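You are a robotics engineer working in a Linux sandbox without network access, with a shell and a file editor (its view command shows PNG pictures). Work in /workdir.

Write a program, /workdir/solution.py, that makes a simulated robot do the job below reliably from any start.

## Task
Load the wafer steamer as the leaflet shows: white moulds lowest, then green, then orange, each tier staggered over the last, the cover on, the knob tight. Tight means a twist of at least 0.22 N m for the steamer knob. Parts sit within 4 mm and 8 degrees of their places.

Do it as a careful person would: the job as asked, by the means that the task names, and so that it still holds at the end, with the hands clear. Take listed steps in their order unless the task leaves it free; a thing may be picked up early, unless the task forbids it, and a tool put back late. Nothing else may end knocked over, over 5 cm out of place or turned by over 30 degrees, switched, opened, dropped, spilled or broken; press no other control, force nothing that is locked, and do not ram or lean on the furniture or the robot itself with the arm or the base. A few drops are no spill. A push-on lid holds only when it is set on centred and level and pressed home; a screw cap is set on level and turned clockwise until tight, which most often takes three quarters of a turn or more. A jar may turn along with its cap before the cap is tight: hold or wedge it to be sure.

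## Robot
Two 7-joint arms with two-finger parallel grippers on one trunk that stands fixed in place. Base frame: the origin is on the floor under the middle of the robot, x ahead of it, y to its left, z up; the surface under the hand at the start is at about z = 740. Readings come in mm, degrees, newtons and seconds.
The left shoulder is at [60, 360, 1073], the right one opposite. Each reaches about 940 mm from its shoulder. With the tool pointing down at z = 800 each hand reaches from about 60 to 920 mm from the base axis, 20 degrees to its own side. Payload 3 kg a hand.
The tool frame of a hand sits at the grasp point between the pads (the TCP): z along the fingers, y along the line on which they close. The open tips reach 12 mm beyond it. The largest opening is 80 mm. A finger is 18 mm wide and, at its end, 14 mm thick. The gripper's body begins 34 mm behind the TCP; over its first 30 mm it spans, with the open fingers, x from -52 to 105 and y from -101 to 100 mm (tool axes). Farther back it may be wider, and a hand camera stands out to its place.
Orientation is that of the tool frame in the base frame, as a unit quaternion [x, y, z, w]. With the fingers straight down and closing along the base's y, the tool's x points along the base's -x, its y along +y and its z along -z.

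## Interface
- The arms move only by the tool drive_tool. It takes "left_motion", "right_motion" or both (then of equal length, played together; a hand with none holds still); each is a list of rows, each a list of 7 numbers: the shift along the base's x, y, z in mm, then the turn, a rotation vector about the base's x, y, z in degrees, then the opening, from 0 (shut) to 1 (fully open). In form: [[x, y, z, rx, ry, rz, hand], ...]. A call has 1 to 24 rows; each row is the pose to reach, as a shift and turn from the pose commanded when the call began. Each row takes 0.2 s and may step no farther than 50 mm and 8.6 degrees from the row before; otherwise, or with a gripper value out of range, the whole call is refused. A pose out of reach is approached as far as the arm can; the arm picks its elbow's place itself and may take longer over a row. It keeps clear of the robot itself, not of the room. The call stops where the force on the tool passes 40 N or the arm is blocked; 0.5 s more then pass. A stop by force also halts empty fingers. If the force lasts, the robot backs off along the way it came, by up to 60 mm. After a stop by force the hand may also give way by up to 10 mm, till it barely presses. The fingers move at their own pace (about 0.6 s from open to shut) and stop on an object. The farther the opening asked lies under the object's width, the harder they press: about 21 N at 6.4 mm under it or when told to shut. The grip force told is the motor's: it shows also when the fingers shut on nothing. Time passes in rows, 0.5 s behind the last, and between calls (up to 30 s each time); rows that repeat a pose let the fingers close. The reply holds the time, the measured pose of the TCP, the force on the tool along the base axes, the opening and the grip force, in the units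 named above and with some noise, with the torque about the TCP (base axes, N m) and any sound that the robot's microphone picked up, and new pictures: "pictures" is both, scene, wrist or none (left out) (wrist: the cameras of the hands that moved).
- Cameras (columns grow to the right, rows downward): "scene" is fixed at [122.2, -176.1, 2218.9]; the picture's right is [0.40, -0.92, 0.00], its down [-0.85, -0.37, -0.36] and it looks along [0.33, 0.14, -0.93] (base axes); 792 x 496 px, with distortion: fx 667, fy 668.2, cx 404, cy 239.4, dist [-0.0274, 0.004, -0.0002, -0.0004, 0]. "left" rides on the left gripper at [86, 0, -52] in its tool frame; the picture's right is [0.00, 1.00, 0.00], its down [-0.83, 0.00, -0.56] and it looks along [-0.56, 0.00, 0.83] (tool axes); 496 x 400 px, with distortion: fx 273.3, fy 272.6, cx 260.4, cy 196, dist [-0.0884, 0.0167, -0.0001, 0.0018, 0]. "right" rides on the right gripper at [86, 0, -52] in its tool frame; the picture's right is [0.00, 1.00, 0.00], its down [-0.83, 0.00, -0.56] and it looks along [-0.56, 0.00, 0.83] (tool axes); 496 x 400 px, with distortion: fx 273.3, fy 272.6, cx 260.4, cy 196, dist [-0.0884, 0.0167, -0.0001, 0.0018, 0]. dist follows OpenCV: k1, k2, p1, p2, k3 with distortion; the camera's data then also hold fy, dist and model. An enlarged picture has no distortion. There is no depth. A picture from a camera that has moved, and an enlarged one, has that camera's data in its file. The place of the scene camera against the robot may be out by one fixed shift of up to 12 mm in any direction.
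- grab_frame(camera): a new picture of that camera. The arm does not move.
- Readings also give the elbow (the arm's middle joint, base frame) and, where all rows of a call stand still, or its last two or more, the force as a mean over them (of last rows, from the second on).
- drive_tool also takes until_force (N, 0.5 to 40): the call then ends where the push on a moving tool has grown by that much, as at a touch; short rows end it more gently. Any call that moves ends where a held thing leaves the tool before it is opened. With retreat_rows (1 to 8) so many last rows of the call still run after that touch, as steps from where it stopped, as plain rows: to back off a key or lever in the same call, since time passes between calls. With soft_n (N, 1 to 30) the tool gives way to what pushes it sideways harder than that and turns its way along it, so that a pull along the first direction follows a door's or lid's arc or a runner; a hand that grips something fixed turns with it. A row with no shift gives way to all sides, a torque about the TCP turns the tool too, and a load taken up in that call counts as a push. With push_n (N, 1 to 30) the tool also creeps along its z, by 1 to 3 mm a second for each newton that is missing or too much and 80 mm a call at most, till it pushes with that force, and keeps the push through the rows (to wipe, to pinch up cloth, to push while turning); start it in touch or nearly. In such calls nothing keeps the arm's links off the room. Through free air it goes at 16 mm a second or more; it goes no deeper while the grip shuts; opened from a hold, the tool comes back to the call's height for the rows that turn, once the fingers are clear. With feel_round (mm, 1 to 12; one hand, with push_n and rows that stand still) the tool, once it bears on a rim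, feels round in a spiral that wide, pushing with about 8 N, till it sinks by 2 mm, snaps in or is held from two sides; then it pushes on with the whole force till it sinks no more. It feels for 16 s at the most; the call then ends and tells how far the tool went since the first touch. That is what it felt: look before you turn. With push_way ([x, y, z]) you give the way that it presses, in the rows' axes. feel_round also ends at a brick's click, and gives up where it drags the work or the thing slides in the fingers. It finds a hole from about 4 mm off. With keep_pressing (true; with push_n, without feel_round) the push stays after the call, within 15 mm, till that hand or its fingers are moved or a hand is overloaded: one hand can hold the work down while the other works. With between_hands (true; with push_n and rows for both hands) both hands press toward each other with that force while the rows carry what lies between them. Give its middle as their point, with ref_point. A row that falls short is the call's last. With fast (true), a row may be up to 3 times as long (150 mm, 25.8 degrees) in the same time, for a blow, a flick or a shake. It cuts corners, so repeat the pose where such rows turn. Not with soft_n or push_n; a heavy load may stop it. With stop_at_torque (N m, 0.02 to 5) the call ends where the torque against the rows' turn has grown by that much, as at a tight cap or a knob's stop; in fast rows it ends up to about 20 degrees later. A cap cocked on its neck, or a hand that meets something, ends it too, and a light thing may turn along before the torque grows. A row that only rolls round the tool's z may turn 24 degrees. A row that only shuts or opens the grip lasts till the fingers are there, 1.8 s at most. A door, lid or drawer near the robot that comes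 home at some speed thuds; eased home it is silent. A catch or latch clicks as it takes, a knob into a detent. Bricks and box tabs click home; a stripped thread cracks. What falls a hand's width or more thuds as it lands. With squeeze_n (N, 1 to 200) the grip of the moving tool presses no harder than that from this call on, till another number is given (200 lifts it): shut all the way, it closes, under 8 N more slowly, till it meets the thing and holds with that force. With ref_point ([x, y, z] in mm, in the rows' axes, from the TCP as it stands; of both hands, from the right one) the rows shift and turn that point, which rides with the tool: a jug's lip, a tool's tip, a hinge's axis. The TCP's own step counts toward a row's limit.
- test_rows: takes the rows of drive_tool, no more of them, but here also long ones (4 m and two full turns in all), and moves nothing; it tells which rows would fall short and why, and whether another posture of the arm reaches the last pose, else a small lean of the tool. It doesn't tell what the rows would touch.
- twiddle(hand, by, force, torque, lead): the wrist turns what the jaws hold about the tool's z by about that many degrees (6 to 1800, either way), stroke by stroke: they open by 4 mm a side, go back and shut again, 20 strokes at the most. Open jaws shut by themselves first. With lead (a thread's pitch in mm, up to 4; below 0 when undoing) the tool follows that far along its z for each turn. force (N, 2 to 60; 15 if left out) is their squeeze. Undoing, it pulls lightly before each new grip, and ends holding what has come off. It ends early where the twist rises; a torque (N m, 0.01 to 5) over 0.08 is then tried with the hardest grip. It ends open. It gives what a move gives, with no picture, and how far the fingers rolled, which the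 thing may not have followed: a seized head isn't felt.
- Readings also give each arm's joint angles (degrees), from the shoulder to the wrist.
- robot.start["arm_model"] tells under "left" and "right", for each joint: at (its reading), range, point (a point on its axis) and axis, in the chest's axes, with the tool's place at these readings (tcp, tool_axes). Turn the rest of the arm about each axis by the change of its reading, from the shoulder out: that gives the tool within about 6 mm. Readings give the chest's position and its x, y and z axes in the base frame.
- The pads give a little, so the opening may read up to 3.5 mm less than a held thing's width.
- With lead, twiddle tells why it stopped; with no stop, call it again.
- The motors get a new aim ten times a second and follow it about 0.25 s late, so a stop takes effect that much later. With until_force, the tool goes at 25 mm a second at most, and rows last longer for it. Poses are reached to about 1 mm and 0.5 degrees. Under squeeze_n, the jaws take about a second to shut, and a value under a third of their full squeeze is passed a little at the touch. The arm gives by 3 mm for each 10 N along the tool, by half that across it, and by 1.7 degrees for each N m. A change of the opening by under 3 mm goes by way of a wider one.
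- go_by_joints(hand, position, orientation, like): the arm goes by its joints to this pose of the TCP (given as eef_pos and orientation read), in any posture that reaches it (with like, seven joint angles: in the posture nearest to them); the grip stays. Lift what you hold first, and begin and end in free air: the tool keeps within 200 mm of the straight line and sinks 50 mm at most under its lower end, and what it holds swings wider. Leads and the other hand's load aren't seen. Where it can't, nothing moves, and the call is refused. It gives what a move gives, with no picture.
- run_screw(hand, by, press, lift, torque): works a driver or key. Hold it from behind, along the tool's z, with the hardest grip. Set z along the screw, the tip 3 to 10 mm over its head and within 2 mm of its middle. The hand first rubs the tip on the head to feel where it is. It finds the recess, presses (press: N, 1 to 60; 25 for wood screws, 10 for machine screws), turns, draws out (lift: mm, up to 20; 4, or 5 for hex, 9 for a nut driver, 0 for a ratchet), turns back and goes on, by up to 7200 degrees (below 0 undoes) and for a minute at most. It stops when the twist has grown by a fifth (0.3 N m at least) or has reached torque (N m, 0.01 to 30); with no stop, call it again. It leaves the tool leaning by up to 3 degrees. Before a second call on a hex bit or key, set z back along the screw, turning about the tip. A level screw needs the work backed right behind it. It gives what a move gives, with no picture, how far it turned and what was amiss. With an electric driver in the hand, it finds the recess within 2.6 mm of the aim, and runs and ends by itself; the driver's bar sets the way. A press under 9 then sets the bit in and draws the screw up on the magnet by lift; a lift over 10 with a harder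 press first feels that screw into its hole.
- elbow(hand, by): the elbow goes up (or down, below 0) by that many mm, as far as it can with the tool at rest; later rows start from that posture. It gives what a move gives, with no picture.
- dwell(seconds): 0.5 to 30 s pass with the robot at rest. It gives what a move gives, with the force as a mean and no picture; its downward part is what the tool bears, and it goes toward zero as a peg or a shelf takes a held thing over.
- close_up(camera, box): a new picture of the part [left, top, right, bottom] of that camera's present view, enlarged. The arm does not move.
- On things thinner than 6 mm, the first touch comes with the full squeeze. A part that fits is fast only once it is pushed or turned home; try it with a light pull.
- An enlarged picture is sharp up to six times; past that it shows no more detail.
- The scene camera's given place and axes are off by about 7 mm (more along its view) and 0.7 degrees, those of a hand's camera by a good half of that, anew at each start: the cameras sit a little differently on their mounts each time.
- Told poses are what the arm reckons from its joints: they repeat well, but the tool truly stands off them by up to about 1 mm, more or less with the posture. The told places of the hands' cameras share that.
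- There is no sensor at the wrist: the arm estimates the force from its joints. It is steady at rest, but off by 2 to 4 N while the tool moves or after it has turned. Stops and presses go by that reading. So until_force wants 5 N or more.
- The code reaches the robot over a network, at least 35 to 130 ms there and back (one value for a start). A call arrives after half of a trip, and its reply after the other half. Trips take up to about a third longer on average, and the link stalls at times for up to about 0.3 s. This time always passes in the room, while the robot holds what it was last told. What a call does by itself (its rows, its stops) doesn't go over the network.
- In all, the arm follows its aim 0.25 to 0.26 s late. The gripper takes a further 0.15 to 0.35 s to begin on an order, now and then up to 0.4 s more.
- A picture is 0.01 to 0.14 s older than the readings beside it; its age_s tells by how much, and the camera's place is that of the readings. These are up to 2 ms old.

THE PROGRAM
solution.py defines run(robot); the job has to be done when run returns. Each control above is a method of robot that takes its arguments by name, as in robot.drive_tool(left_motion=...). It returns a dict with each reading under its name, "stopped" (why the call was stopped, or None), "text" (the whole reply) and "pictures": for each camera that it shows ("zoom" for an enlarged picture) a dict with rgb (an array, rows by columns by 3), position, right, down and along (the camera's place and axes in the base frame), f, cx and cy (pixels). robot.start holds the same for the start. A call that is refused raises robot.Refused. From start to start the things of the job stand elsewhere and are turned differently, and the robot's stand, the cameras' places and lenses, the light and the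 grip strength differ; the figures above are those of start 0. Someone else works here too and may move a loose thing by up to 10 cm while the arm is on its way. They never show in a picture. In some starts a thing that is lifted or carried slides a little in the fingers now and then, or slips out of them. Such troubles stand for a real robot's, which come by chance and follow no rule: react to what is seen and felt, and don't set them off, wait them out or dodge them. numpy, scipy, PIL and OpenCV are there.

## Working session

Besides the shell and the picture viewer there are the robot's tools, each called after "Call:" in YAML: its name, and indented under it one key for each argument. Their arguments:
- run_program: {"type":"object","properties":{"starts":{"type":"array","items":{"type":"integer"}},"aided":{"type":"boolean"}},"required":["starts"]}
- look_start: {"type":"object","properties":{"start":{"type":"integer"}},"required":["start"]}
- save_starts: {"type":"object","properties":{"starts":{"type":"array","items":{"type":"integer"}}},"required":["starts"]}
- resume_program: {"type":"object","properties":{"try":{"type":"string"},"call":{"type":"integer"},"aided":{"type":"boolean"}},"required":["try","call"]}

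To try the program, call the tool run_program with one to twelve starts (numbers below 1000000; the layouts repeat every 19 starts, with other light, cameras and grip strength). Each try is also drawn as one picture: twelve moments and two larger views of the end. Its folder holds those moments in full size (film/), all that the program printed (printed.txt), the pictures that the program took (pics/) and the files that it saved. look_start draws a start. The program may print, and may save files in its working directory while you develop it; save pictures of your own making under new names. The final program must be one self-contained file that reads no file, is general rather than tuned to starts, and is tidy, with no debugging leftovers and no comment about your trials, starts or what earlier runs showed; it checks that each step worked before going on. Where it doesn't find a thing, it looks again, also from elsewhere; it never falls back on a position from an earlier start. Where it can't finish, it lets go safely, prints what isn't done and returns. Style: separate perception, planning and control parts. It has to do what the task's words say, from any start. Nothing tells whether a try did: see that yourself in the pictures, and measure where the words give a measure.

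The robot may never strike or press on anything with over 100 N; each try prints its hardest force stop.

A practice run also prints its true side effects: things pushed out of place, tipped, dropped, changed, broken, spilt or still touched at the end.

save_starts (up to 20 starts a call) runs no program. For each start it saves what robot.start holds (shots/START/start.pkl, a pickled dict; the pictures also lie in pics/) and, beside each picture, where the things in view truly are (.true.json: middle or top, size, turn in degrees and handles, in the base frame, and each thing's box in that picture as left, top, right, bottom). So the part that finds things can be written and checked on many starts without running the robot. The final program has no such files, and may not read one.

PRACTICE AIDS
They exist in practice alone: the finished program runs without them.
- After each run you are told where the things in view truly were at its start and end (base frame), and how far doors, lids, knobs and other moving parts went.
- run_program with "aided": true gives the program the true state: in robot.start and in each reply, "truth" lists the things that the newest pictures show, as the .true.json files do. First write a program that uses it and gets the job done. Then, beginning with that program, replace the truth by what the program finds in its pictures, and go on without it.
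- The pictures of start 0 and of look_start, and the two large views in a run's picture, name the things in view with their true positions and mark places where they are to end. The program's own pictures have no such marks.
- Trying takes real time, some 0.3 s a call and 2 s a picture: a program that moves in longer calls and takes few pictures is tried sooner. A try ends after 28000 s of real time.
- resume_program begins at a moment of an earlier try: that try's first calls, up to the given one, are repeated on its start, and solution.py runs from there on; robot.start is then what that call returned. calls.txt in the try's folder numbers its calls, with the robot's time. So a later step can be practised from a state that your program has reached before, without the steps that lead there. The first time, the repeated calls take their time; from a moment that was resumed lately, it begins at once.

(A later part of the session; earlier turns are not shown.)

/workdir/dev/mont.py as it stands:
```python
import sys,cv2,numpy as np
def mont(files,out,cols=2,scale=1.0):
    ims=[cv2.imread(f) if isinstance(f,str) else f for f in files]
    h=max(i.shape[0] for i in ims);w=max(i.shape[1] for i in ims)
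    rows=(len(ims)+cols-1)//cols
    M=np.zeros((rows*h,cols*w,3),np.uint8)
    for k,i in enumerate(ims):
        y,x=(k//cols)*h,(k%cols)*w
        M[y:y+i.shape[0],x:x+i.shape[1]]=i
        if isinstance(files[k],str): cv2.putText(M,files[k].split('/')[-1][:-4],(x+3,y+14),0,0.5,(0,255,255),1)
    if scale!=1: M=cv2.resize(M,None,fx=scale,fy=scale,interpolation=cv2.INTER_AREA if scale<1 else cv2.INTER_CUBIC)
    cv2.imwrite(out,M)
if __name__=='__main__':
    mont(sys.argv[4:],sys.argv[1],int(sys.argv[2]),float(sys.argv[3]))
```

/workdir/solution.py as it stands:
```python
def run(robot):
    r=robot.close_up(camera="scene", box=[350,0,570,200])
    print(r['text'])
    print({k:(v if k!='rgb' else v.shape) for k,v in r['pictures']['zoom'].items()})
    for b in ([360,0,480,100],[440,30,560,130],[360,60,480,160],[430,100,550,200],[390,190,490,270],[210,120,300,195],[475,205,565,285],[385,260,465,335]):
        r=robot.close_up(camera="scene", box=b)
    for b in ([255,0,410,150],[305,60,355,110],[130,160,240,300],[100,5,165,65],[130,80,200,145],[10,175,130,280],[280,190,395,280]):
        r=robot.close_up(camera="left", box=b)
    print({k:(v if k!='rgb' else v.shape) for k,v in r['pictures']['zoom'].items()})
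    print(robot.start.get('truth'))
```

View /workdir/pics/a.png

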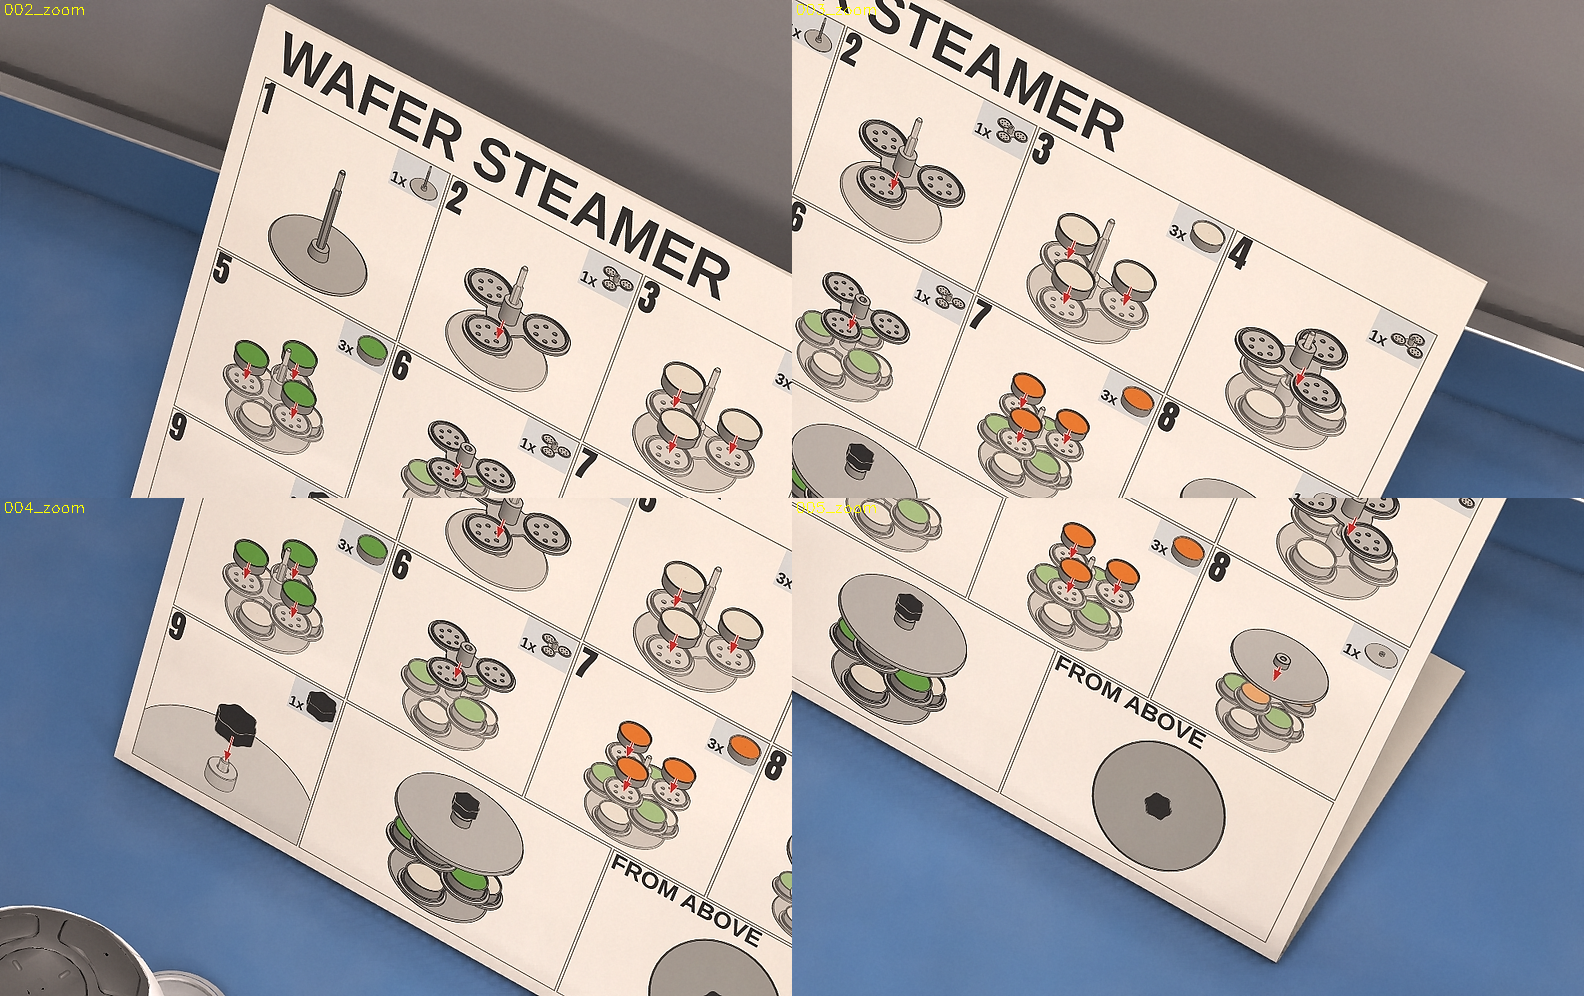

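View /workdir/pics/b.png

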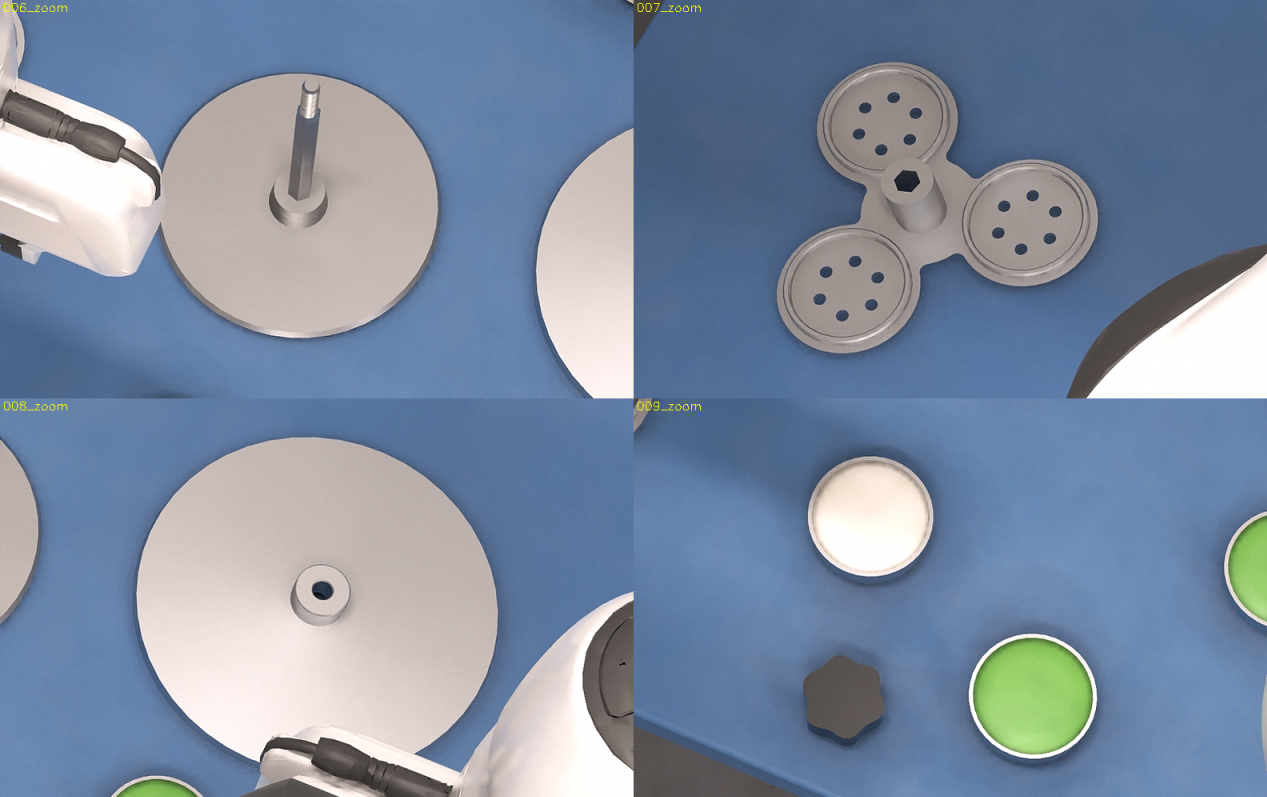

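View /workdir/pics/c.png

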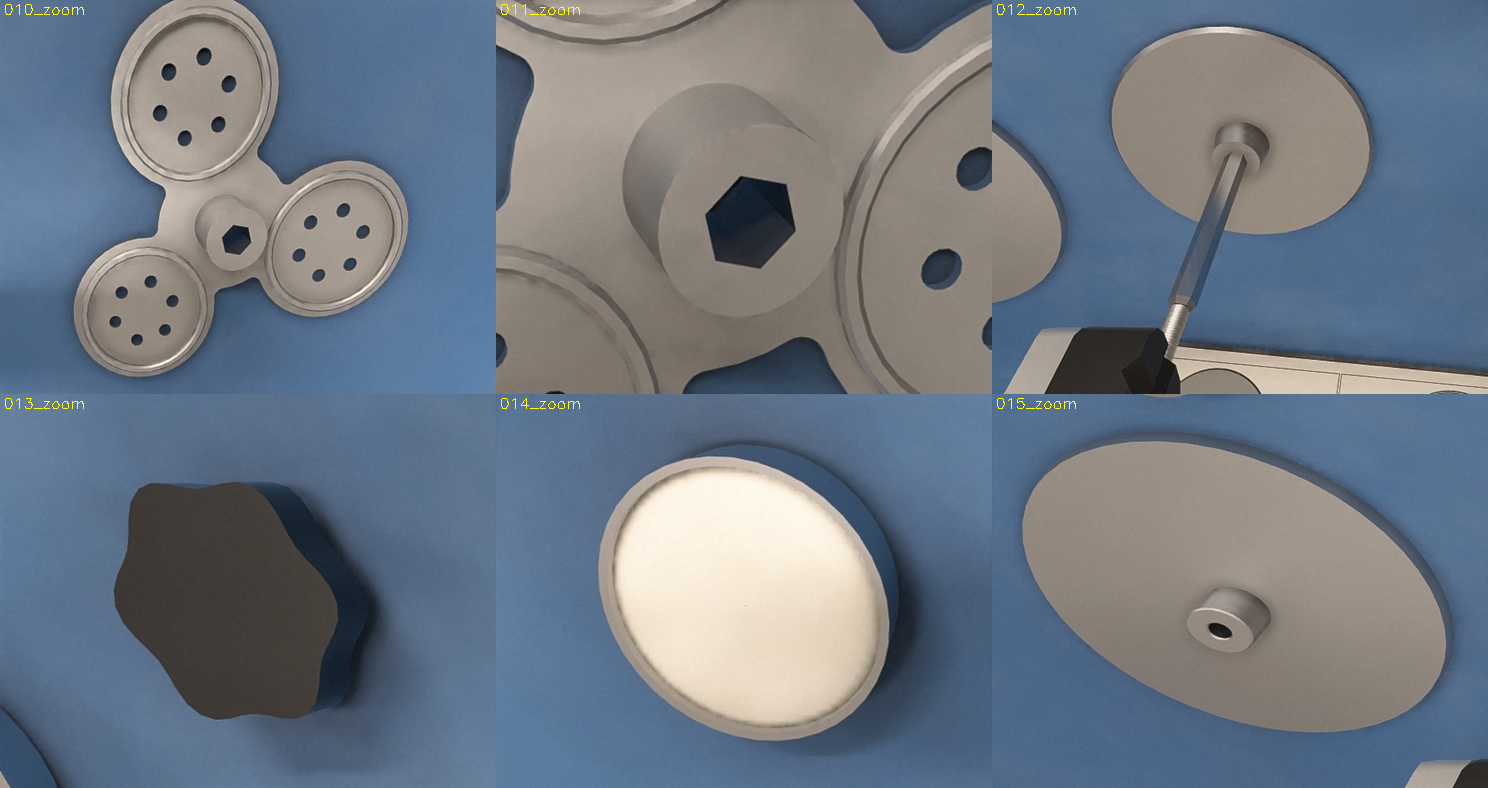

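```bash
cd /workdir; cat > dev/base.py <<'E'
import numpy as np, cv2, pickle, time
from scipy.spatial.transform import Rotation as Rot
DOWN=np.diag([-1.,1.,-1.])
def rz(a): return Rot.from_euler('z',a,degrees=True).as_matrix()
def ry(a): return Rot.from_euler('y',a,degrees=True).as_matrix()
def att(yaw,tilt=0.):
    # yaw 0: camera on the -x side; tilt>0 raises the camera side
    return rz(yaw)@ry(tilt)@DOWN
class Arm:
    def __init__(s,robot,side,sh):
        s.r=robot;s.side=side;s.sh=sh;s.grip=1.0 if robot.start[side+'_gripper_force']<2 else 0.
        sh['last']=robot.start
    def get(s,k): return s.sh['last'][s.side+'_'+k]
    @property
    def p(s): return np.array(s.get('eef_pos'),float)
    @property
    def R(s): return Rot.from_quat(s.get('orientation')).as_matrix()
    def drive(s,rows,**kw):
        r=s.r.drive_tool(**{s.side+'_motion':[[float(v) for v in x] for x in rows]},**kw); s.sh['last']=r; return r
    def move(s,p=None,R=None,grip=None,step=45,**kw):
        p=s.p if p is None else np.array(p,float); R=s.R if R is None else R
        if grip is not None: s.grip=grip
        for _ in range(6):
            d=p-s.p; w=Rot.from_matrix(R@s.R.T).as_rotvec(degrees=True)
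            n=max(1,int(np.ceil(max(np.linalg.norm(d)/step,np.linalg.norm(w)/8.3))))
            r=s.drive([[*(d*k/n),*(w*k/n),s.grip] for k in range(1,min(n,24)+1)],**kw)
            if n<=24 or r['stopped']: break
        if r['stopped']: print(s.side,'stopped',r['stopped'])
        return r
    def close(s,grip,**kw):
        s.grip=grip; return s.drive([[0,0,0,0,0,0,grip]]*2,**kw)
    def show(s,tag=''):
        print(tag,s.side,s.get('eef_pos'),'F',s.get('force'),'T',s.get('wrist_torque'),'w',s.get('width'),s.get('gripper_force'),'q',s.get('joint angles'))
def arms(robot):
    sh={}; return Arm(robot,'left',sh),Arm(robot,'right',sh)
E
cat > dev/e1.py <<'E'
def run(robot):
    L,R=arms(robot)
    log=[]
    # right hand camera looks level along +y at the left hand
    L.move([520,250,1000],att(0))
    Rr=att(90,-56)
    R.move([520,-250,1100],att(90,0))
    cam=np.array([480,-150,1060.])
    R.move(cam-Rr@np.array([86,0,-52.]),Rr); R.show()
    for yaw in (0,90,180,270):
        r=L.move([520,250,1000],att(yaw)); L.show()
        for box in (None,[160,110,360,270]):
            r=robot.close_up(camera='right',box=box) if box else robot.grab_frame(camera='right')
            log.append((L.p,L.R,r['pictures']))
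    print(r['text']); print(r.keys())
    print(L.move(L.p+[0,0,10],pictures='wrist')['text'])
    t=robot.test_rows(left_motion=[[300,0,0,0,0,0,1],[600,0,0,0,0,0,1]]); print(t)
    pickle.dump(log,open('log.pkl','wb'))
    import os; print(os.getcwd(), os.listdir('.'))
E
cat dev/base.py dev/e1.py > solution.py
```

```text
(no output)
```

Call:
run_program:
  starts: [0]
  aided: true

```text
start 0: the program ran to its end; ended at 16 s after 17 calls; force stops 0; side effects: none; picture: runs/003_start0/film.png
truly, at the start (base frame, mm): steamer foot middle [686.0, -14.0, 810.0], turned 162.0 degrees; steamer leaf middle [513.0, 178.0, 756.0], turned 170.0 degrees; white sago mould middle [540.0, -9.0, 749.0], turned 2.0 degrees; white sago mould middle [706.0, -394.0, 749.0], turned 3.0 degrees; white sago mould middle [474.0, -316.0, 749.0], turned -93.0 degrees; steamer leaf middle [724.0, 195.0, 756.0], turned -46.0 degrees; green sago mould middle [495.0, -103.0, 749.0], turned -178.0 degrees; green sago mould middle [589.0, -181.0, 749.0], turned -89.0 degrees; green sago mould middle [665.0, -494.0, 749.0], turned -113.0 degrees; steamer leaf middle [680.0, 469.0, 756.0], turned 17.0 degrees; orange sago mould middle [561.0, -287.0, 749.0], turned 53.0 degrees; orange sago mould middle [507.0, -412.0, 749.0], turned -97.0 degrees; orange sago mould middle [563.0, -552.0, 749.0], turned 130.0 degrees; drip cover middle [727.0, -209.0, 751.0], turned -92.0 degrees; steamer knob middle [463.0, -30.0, 750.0], turned 90.0 degrees
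truly, at the end (base frame, mm): steamer foot middle [686.0, -14.0, 810.0], turned 162.0 degrees; steamer leaf middle [513.0, 178.0, 756.0], turned 170.0 degrees; white sago mould middle [540.0, -9.0, 749.0], turned 2.0 degrees; white sago mould middle [706.0, -394.0, 749.0], turned 3.0 degrees; white sago mould middle [474.0, -316.0, 749.0], turned -93.0 degrees; steamer leaf middle [724.0, 195.0, 756.0], turned -46.0 degrees; green sago mould middle [495.0, -103.0, 749.0], turned -178.0 degrees; green sago mould middle [665.0, -494.0, 749.0], turned -113.0 degrees; steamer leaf middle [680.0, 469.0, 756.0], turned 17.0 degrees; orange sago mould middle [507.0, -412.0, 749.0], turned -97.0 degrees; orange sago mould middle [563.0, -552.0, 749.0], turned 130.0 degrees; drip cover middle [727.0, -209.0, 751.0], turned -92.0 degrees; steamer knob middle [463.0, -30.0, 750.0], turned 90.0 degrees
 0.0]
chest position: [-0.0, -0.3, 1073.1]
chest axes: [[1.0, 0.0, -0.0001], [0.0, 1.0, 0.0], [0.0001, 0.0, 1.0]]
{'stopped': None, 'text': 'left hand would fall short: row 1, 2 (row 1: joint 2, 7 at its end (1 is at the shoulder); short by 263.0 mm and 1.0 degrees; no clear posture reaches the last pose from here)', 'left hand would fall short': 'row 1, 2 (row 1: joint 2, 7 at its end (1 is at the shoulder); short by 263.0 mm and 1.0 degrees; no clear posture reaches the last pose from here)', 'truth': [{'name': 'steamer foot', 'centre': [686.0, -14.0, 810.0], 'size': [136.0, 136.0, 140.0], 'yaw': 162.0, 'tilt': 0, 'foot_top_z': [740.0, 880.0]}, {'name': 'steamer leaf', 'centre': [513.0, 178.0, 756.0], 'size': [153.0, 141.0, 32.0], 'yaw': 170.0, 'tilt': 0, 'foot_top_z': [740.0, 772.0]}, {'name': 'white sago mould', 'centre': [540.0, -9.0, 749.0], 'size': [53.0, 53.0, 18.0], 'yaw':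 2.0, 'tilt': 0, 'foot_top_z': [740.0, 758.0]}, {'name': 'white sago mould', 'centre': [474.0, -316.0, 749.0], 'size': [53.0, 53.0, 18.0], 'yaw': -93.0, 'tilt': 0, 'foot_top_z': [740.0, 758.0]}, {'name': 'steamer leaf', 'centre': [724.0, 195.0, 756.0], 'size': [153.0, 141.0, 32.0], 'yaw': -46.0, 'tilt': 0, 'foot_top_z': [740.0, 772.0]}, {'name': 'green sago mould', 'centre': [495.0, -103.0, 749.0], 'size': [53.0, 53.0, 18.0], 'yaw': -178.0, 'tilt': 0, 'foot_top_z': [740.0, 758.0]}, {'name': 'green sago mould', 'centre': [589.0, -181.0, 749.0], 'size': [53.0, 53.0, 18.0], 'yaw': -89.0, 'tilt': 0, 'foot_top_z': [740.0, 758.0]}, {'name': 'green sago mould', 'centre': [665.0, -494.0, 749.0], 'size': [53.0, 53.0, 18.0], 'yaw': -113.0, 'tilt': 0, 'foot_top_z': [740.0, 758.0]}, {'name': 'steamer leaf', 'centre': [680.0, 469.0, 756.0], 'size': [153.0, 141.0, 32.0], 'yaw': 17.0, 'tilt': 0, 'foot_top_z': [740.0, 772.0]}, {'name': 'orange sago mould', 'centre': [507.0, -412.0, 749.0], 'size': [53.0, 53.0, 18.0], 'yaw': -97.0, 'tilt': 0, 'foot_top_z': [740.0, 758.0]}, {'name': 'orange sago mould', 'centre': [563.0, -552.0, 749.0], 'size': [53.0, 53.0, 18.0], 'yaw': 130.0, 'tilt': 0, 'foot_top_z': [740.0, 758.0]}, {'name': 'drip cover', 'centre': [727.0, -209.0, 751.0], 'size': [172.0, 172.0, 22.0], 'yaw': -92.0, 'tilt': 0, 'foot_top_z': [740.0, 762.0]}, {'name': 'steamer knob', 'centre': [463.0, -30.0, 750.0], 'size': [35.0, 35.0, 20.0], 'yaw': 90.0, 'tilt': 0, 'foot_top_z': [740.0, 760.0]}], 'pictures': {}}
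/workdir/runs/003_start0 ['.link', 'solution.py', 'printed.txt', 'pics', 'log.pkl']
```

```bash
cd /workdir; head -42 runs/003_start0/printed.txt | cut -c1-250; cat > dev/grid.py <<'E'
import pickle,cv2,numpy as np,sys
sys.path.insert(0,'dev')
from mont import mont
log=pickle.load(open('runs/003_start0/log.pkl','rb'))
out=[]
for k,(p,R,pics) in enumerate(log):
    if 'zoom' not in pics: continue
    c=pics['zoom']; S=1.9
    im=cv2.resize(c['rgb'][...,::-1].copy(),None,fx=S,fy=S,interpolation=cv2.INTER_CUBIC)
    def pr(t):
        d=p+R@np.array(t,float)-c['position']; z=d@c['along']
        return (int(S*(c['cx']+c['f']*(d@c['right'])/z)),int(S*(c['cy']+c['f']*(d@c['down'])/z)))
    ax=0 if (k//2)%2==0 else 1
    def T(a,z):
        t=[0,0,z];t[ax]=a;return t
    ov=im.copy()
    for a in range(-120,121,20):
        cv2.line(ov,pr(T(a,20)),pr(T(a,-160)),(0,0,255),1); cv2.putText(im,str(a),pr(T(a,30)),0,0.45,(0,255,255),1)
    for z in range(-160,21,20):
        cv2.line(ov,pr(T(-120,z)),pr(T(120,z)),(0,0,255),1); cv2.putText(im,str(z),pr(T(-120,z)),0,0.45,(0,255,255),1)
    out.append(cv2.addWeighted(im,.7,ov,.3,0))
mont(out,'pics/a.png',2)
E
python3 dev/grid.py
```

```text
 right [480.4, -59.7, 1102.3] F [-1.7, -4.6, 3.8] T [-0.05, -0.17, 0.0] w 80.0 0.1 q [31.6, -13.3, -7.6, 138.6, 69.3, 52.2, -110.7]
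 left [520.0, 249.6, 1000.0] F [0.8, -0.7, -0.6] T [0.1, 0.08, -0.19] w 80.0 0.1 q [13.7, -7.4, -0.2, 138.4, 0.0, 48.9, 13.6]
 left [519.8, 250.4, 999.8] F [-0.5, -1.7, 1.4] T [0.1, -0.26, -0.1] w 80.0 0.0 q [7.5, -7.4, 5.8, 138.5, 1.1, 48.9, 102.4]
 left [519.9, 252.9, 1000.0] F [-1.6, -1.8, 1.0] T [0.11, -0.4, -0.42] w 80.0 0.1 q [-88.1, -98.8, 68.6, 131.1, 82.7, 112.2, 118.7]
 left [519.1, 253.4, 1000.8] F [-2.9, -3.6, 2.2] T [0.21, -0.55, -0.31] w 80.0 0.1 q [-88.1, -98.7, 68.5, 131.1, 82.5, 112.1, 118.6]
2.41 times; it has an f, cx and cy of its own
dict_keys(['stopped', 'text', '2.41 times; it has an f, cx and cy of its own', 'truth', 'pictures'])
time: 15.9
left_eef_pos: [519.5, 253.3, 1010.4]
left_orientation: [0.981, -0.194, -0.001, 0.003]
left_force: [-0.2, -2.0, 2.7]
left_wrist_torque: [0.08, -0.2, -0.35]
left_width: 80.0
left_gripper_force: 0.0
left_joint angles: [-88.2, -97.1, 67.7, 130.5, 80.9, 111.7, 118.6]
left_elbow: [125.7, 40.0, 1065.0]
right_eef_pos: [480.7, -59.5, 1102.0]
right_orientation: [-0.623, 0.626, 0.334, 0.33]
right_force: [-0.9, -3.8, 3.5]
right_wrist_torque: [-0.07, -0.27, -0.02]
right_width: 80.0
right_gripper_force: 0.1
right_joint angles: [31.6, -13.2, -7.6, 138.5, 69.3, 52.3, -110.8]
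right_elbow: [71.9, -365.9, 1399.0]
left joints allow a turn about the tool's z of: [360.0, 0.0]
chest position: [-0.0, -0.3, 1073.1]
chest axes: [[1.0, 0.0, -0.0001], [0.0, 1.0, 0.0], [0.0001, 0.0, 1.0]]
{'stopped': None, 'text': 'left hand would fall short: row 1, 2 (row 1: joint 2, 7 at its end (1 is at the shoulder); short by 263.0 mm and 1.0 degrees; no clear posture reaches the last pose from here)', 'left hand would fall short': 'row 1, 2 (row 
/workdir/runs/003_start0 ['.link', 'solution.py', 'printed.txt', 'pics', 'log.pkl']
```

View /workdir/pics/a.png

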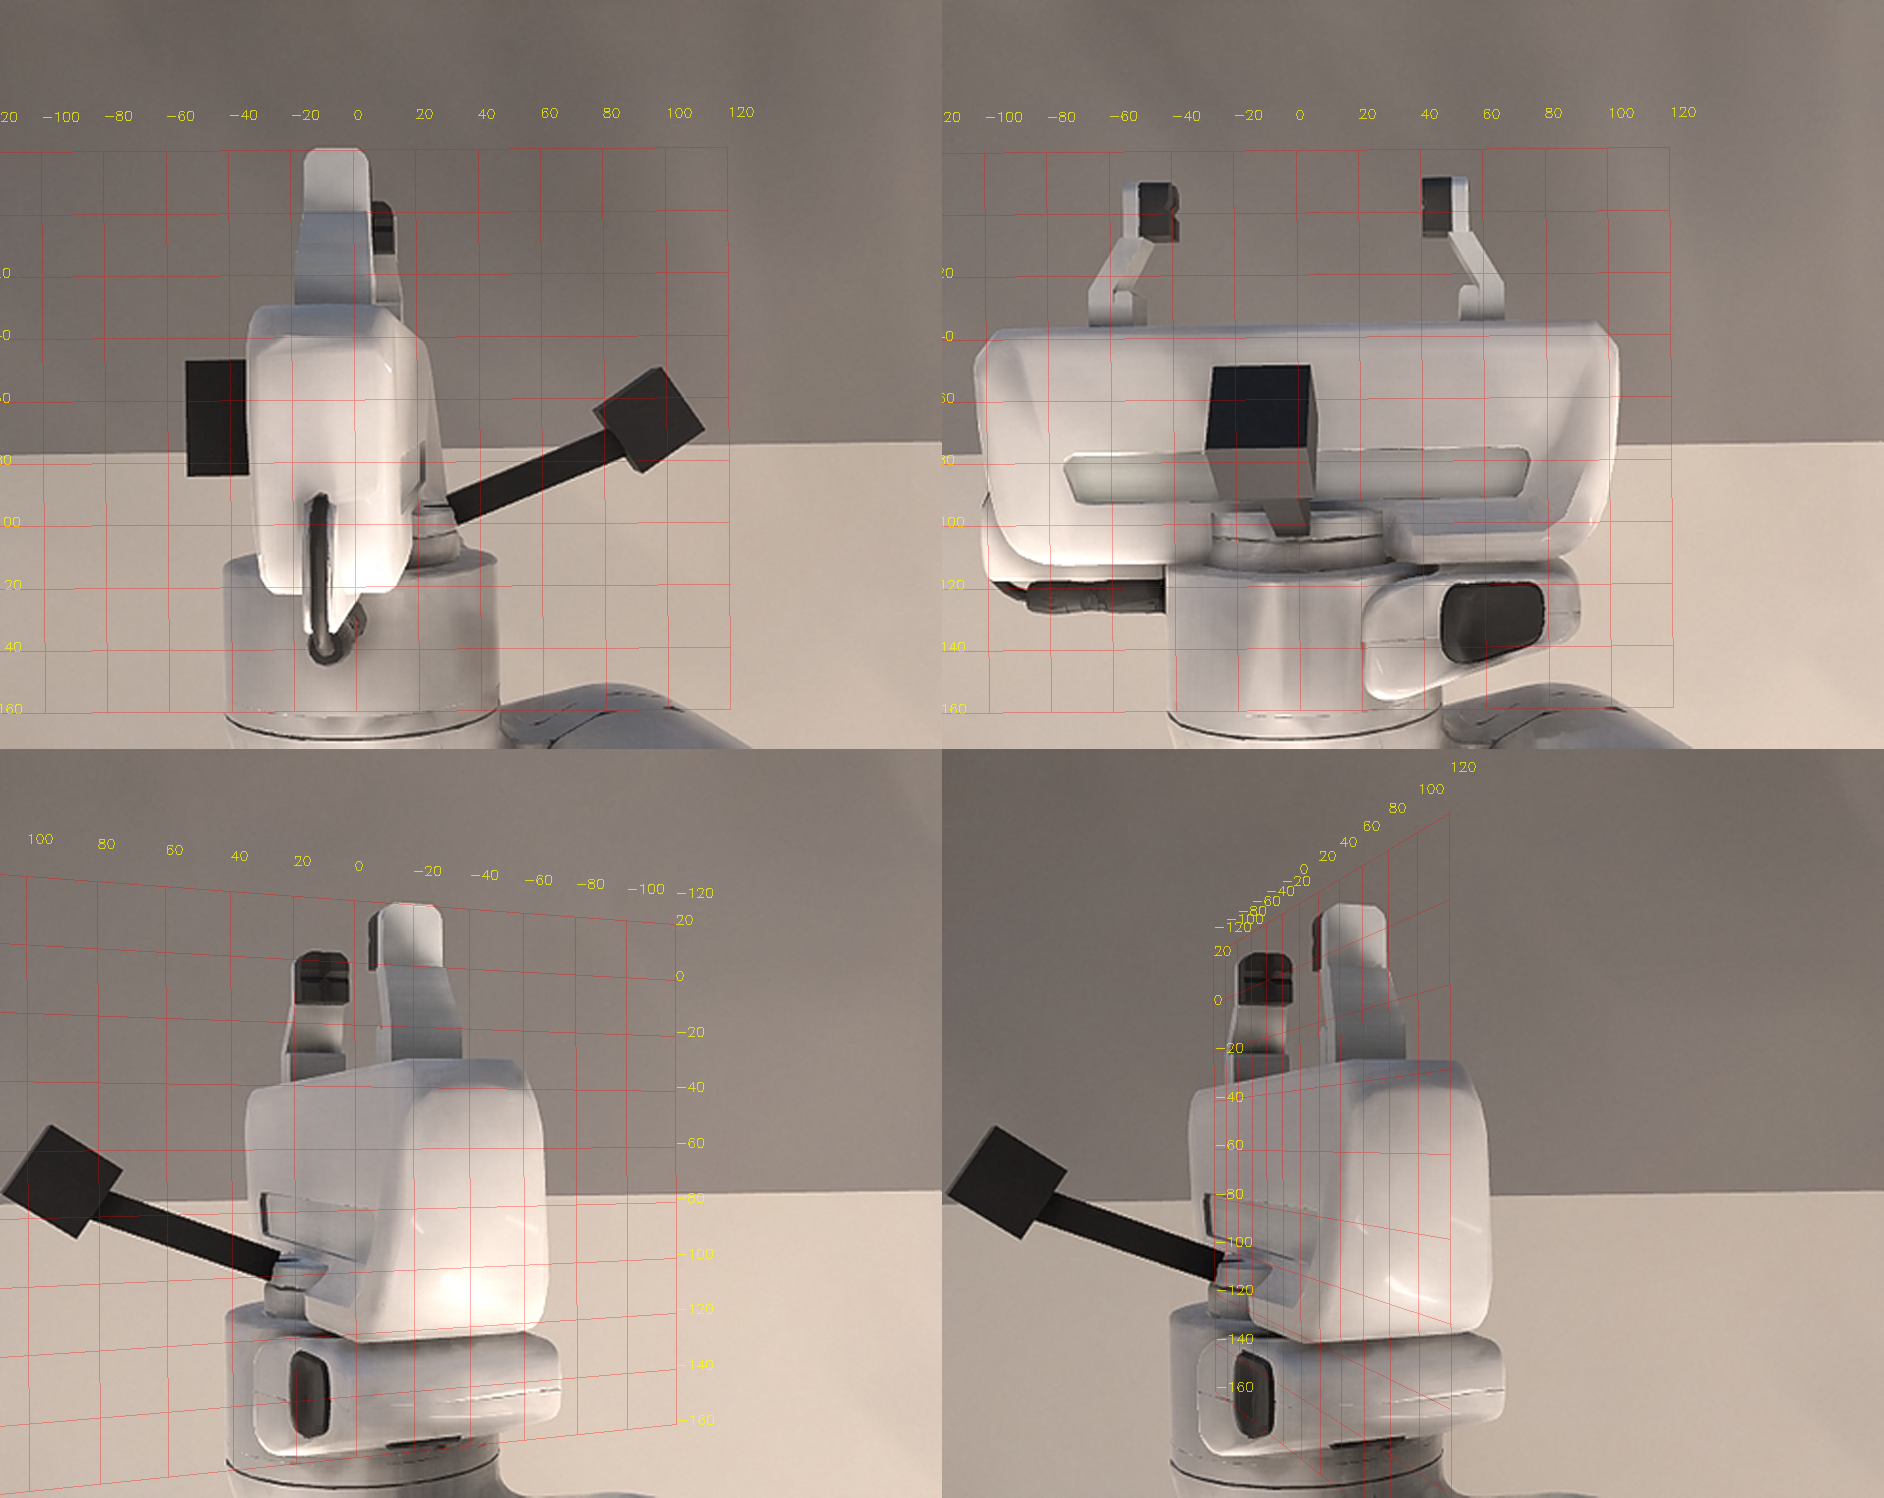

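```bash
cd /workdir; cat >> dev/base.py <<'E'
def view(A,target,dist,yaw,tilt,log,tag,sizes=(0,)):
    R=att(yaw,tilt); cam=np.array(target,float)-dist*R@np.array([-.562,0,.827])
    p=cam-R@np.array([86,0,-52.])
    z=max(A.p[2],p[2],930)
    A.move([*A.p[:2],z]); A.move([*p[:2],z],R); A.move(p,R); A.show(tag+f' {yaw} {tilt}')
    for s in sizes:
        if s:
            h=max(s*273/dist/2,33); r=A.r.close_up(camera=A.side,box=[int(260-h*1.24),int(196-h),int(260+h*1.24),int(196+h)]); pic=r['pictures']['zoom']
        else: pic=A.r.grab_frame(camera=A.side)['pictures'][A.side]
        log.append(dict(tag=tag,side=A.side,p=A.p,R=A.R,pic=pic,yaw=yaw,tilt=tilt,size=s))
E
cat > dev/e2.py <<'E'
def run(robot):
    L,R=arms(robot)
    log=[]
    R.move([450,-450,1050])
    for yaw,tilt,d in ((0,0,220),(60,34,170),(-40,34,170),(-110,0,200),(-175,34,150)):
        view(L,[513,178,750],d,yaw,tilt,log,'leaf',(0,75))
    for yaw,tilt,d in ((-175,34,110),(-175,15,130),(-130,0,150),(-60,0,150),(0,-20,170)):
        view(L,[686,-14,860],d,yaw,tilt,log,'foot',(0,30))
    for yaw,tilt,d in ((0,0,280),(-70,0,280),(-140,0,280)):
        view(L,[686,-14,770],d,yaw,tilt,log,'foot2',(0,60))
    for yaw,tilt,d in ((-140,34,150),(-70,0,160),(0,-10,180)):
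        view(L,[540,-9,755],d,yaw,tilt,log,'mould',(75,))
    for yaw,tilt,d in ((0,-10,180),(-70,0,160),(-140,34,150)):
        view(L,[463,-30,755],d,yaw,tilt,log,'knob',(55,))
    L.move([*L.p[:2],1000]); L.move([450,400,1050],att(0))
    for yaw,tilt,d in ((0,-15,220),(80,0,220),(160,34,200)):
        view(R,[727,-209,755],d,yaw,tilt,log,'cover',(0,50))
    R.move([*R.p[:2],1000])
    pickle.dump(log,open('log.pkl','wb'))
    print('.'*3000)
E
cat dev/base.py dev/e2.py > solution.py
```

```text
(no output)
```

Call:
run_program:
  starts: [0]
  aided: true

```text
start 0: the program ran to its end; ended at 111 s after 108 calls; force stops 0; side effects: none; picture: runs/004_start0/film.png
truly, at the start (base frame, mm): steamer foot middle [686.0, -14.0, 810.0], turned 162.0 degrees; steamer leaf middle [513.0, 178.0, 756.0], turned 170.0 degrees; white sago mould middle [540.0, -9.0, 749.0], turned 2.0 degrees; white sago mould middle [706.0, -394.0, 749.0], turned 3.0 degrees; white sago mould middle [474.0, -316.0, 749.0], turned -93.0 degrees; steamer leaf middle [724.0, 195.0, 756.0], turned -46.0 degrees; green sago mould middle [495.0, -103.0, 749.0], turned -178.0 degrees; green sago mould middle [589.0, -181.0, 749.0], turned -89.0 degrees; green sago mould middle [665.0, -494.0, 749.0], turned -113.0 degrees; steamer leaf middle [680.0, 469.0, 756.0], turned 17.0 degrees; orange sago mould middle [561.0, -287.0, 749.0], turned 53.0 degrees; orange sago mould middle [507.0, -412.0, 749.0], turned -97.0 degrees; orange sago mould middle [563.0, -552.0, 749.0], turned 130.0 degrees; drip cover middle [727.0, -209.0, 751.0], turned -92.0 degrees; steamer knob middle [463.0, -30.0, 750.0], turned 90.0 degrees
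truly, at the end (base frame, mm): steamer foot middle [686.0, -14.0, 810.0], turned 162.0 degrees; steamer leaf middle [513.0, 266.0, 756.0], turned 171.0 degrees; white sago mould middle [540.0, -9.0, 749.0], turned 2.0 degrees; white sago mould middle [706.0, -394.0, 749.0], turned 3.0 degrees; white sago mould middle [474.0, -316.0, 749.0], turned -93.0 degrees; steamer leaf middle [724.0, 195.0, 756.0], turned -46.0 degrees; green sago mould middle [495.0, -103.0, 749.0], turned -178.0 degrees; green sago mould middle [589.0, -181.0, 749.0], turned -89.0 degrees; green sago mould middle [665.0, -494.0, 749.0], turned -113.0 degrees; steamer leaf middle [680.0, 469.0, 756.0], turned 17.0 degrees; orange sago mould middle [561.0, -287.0, 749.0], turned 53.0 degrees; orange sago mould middle [507.0, -412.0, 749.0], turned -97.0 degrees; orange sago mould middle [563.0, -552.0, 749.0], turned 130.0 degrees; drip cover middle [727.0, -209.0, 751.0], turned -92.0 degrees; steamer knob middle [463.0, -30.0, 750.0], turned 90.0 degrees; leaflet middle [972.0, 57.0, 873.0], turned -99.0 degrees
...........................................................................................................................................................................................................................................................................................................................................................................................................................................................................................................................................................................................................................................................................................................................................................................................................................................................................................................................................................................................................................................................................................................................................................................................................................................................................................................................................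........................................................................................................................................................................................................................................................................................................................................................................................................................................................................................................................................................................................................................................................................................................................................................................................................................................................................................................................................................................................................................................................................................................................................................................................................................................................
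```

```bash
cd /workdir; cut -c1-200 runs/004_start0/printed.txt | sed 's/F \[.*q//' | head -24; python3 - <<'E'
import pickle,sys
sys.path.insert(0,'dev')
from mont import mont
log=pickle.load(open('runs/004_start0/log.pkl','rb'))
g=lambda f:[l['pic']['rgb'][...,::-1] for l in log if f(l)]
mont(g(lambda l:l['tag'].startswith('foot')),'pics/a.png',4,0.9)
mont(g(lambda l:not l['tag'].startswith('foot') and (l['size'] or l['tag']=='leaf')),'pics/b.png',5,0.75)
E
```

```text
leaf 0 0 left [475.5, 177.9, 880.8]  [18.4, 4.3, 5.1, 146.4, -0.8, 29.5, 24.3]
leaf 60 34 left [534.0, 213.9, 829.3]  [8.7, 23.1, 0.0, 126.8, 41.2, 52.2, 36.3]
leaf -40 34 left [544.8, 152.0, 828.4]  [18.8, 35.9, 8.0, 102.9, -12.5, 75.5, -6.0]
leaf -110 0 left [521.8, 202.3, 864.0]  [5.1, 11.5, 13.1, 139.7, -4.6, 29.3, -87.9]
leaf -175 34 left [471.4, 173.6, 808.3]  [1.0, 17.5, 20.6, 143.9, -122.3, 22.8, -37.0]
foot -175 34 left [642.9, -17.9, 878.5]  [14.6, 35.2, 21.2, 105.8, -74.0, 31.5, -83.2]
foot -175 15 left [659.7, -16.6, 910.6]  [5.1, 38.3, 33.0, 97.4, -43.3, 43.8, -114.4]
foot -130 0 left [684.5, -15.0, 931.8]  [8.7, 44.5, 30.7, 79.4, -24.2, 62.5, -86.9]
foot -60 0 left [687.0, -15.4, 932.1]  [17.3, 42.3, 18.6, 78.8, -14.5, 61.3, -21.7]
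foot 0 -20 left [647.0, -14.0, 939.6]  [32.7, 27.2, 0.8, 105.9, -20.8, 31.6, 49.5]
foot2 0 0 left [614.7, -14.0, 949.1]  [26.6, 28.3, 8.5, 97.6, -5.0, 54.7, 37.0]
foot2 -70 0 left [661.6, 53.1, 949.3]  [11.5, 30.2, 18.1, 95.9, -10.9, 55.4, -36.3]
foot2 -140 0 left [740.8, 32.3, 950.4]  [8.4, 48.3, 27.0, 68.2, -21.6, 68.0, -104.3]
mould -140 34 left [507.1, -36.3, 813.8]  [30.7, 35.4, 19.1, 111.7, -62.1, 53.3, -46.0]
mould -70 0 left [538.0, -6.0, 835.4]  [18.0, 30.9, 19.6, 115.3, -17.0, 36.6, -21.6]
mould 0 -10 left [507.7, -9.1, 848.9]  [31.3, 23.6, 8.0, 125.4, -22.5, 25.2, 58.1]
knob 0 -10 left [431.8, -30.1, 847.9]  [35.5, 19.1, 10.1, 133.0, -26.6, 23.6, 68.8]
knob -70 0 left [461.1, -26.1, 834.8]  [24.2, 25.0, 18.9, 125.3, -15.0, 32.0, -15.5]
knob -140 34 left [431.4, -56.6, 814.6]  [36.2, 31.8, 20.5, 117.8, -59.7, 54.4, -39.5]
cover 0 -15 right [656.8, -207.7, 871.7]  [9.2, 23.9, 4.5, 123.1, -16.9, 19.2, 28.4]
cover 80 0 right [720.3, -246.0, 885.2]  [-8.0, 35.4, 20.4, 98.8, -16.0, 48.4, -60.4]
cover 160 34 right [688.6, -195.2, 864.8]  [2.9, 29.6, 11.5, 115.0, -78.2, 23.0, -77.6]
........................................................................................................................................................................................................
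```

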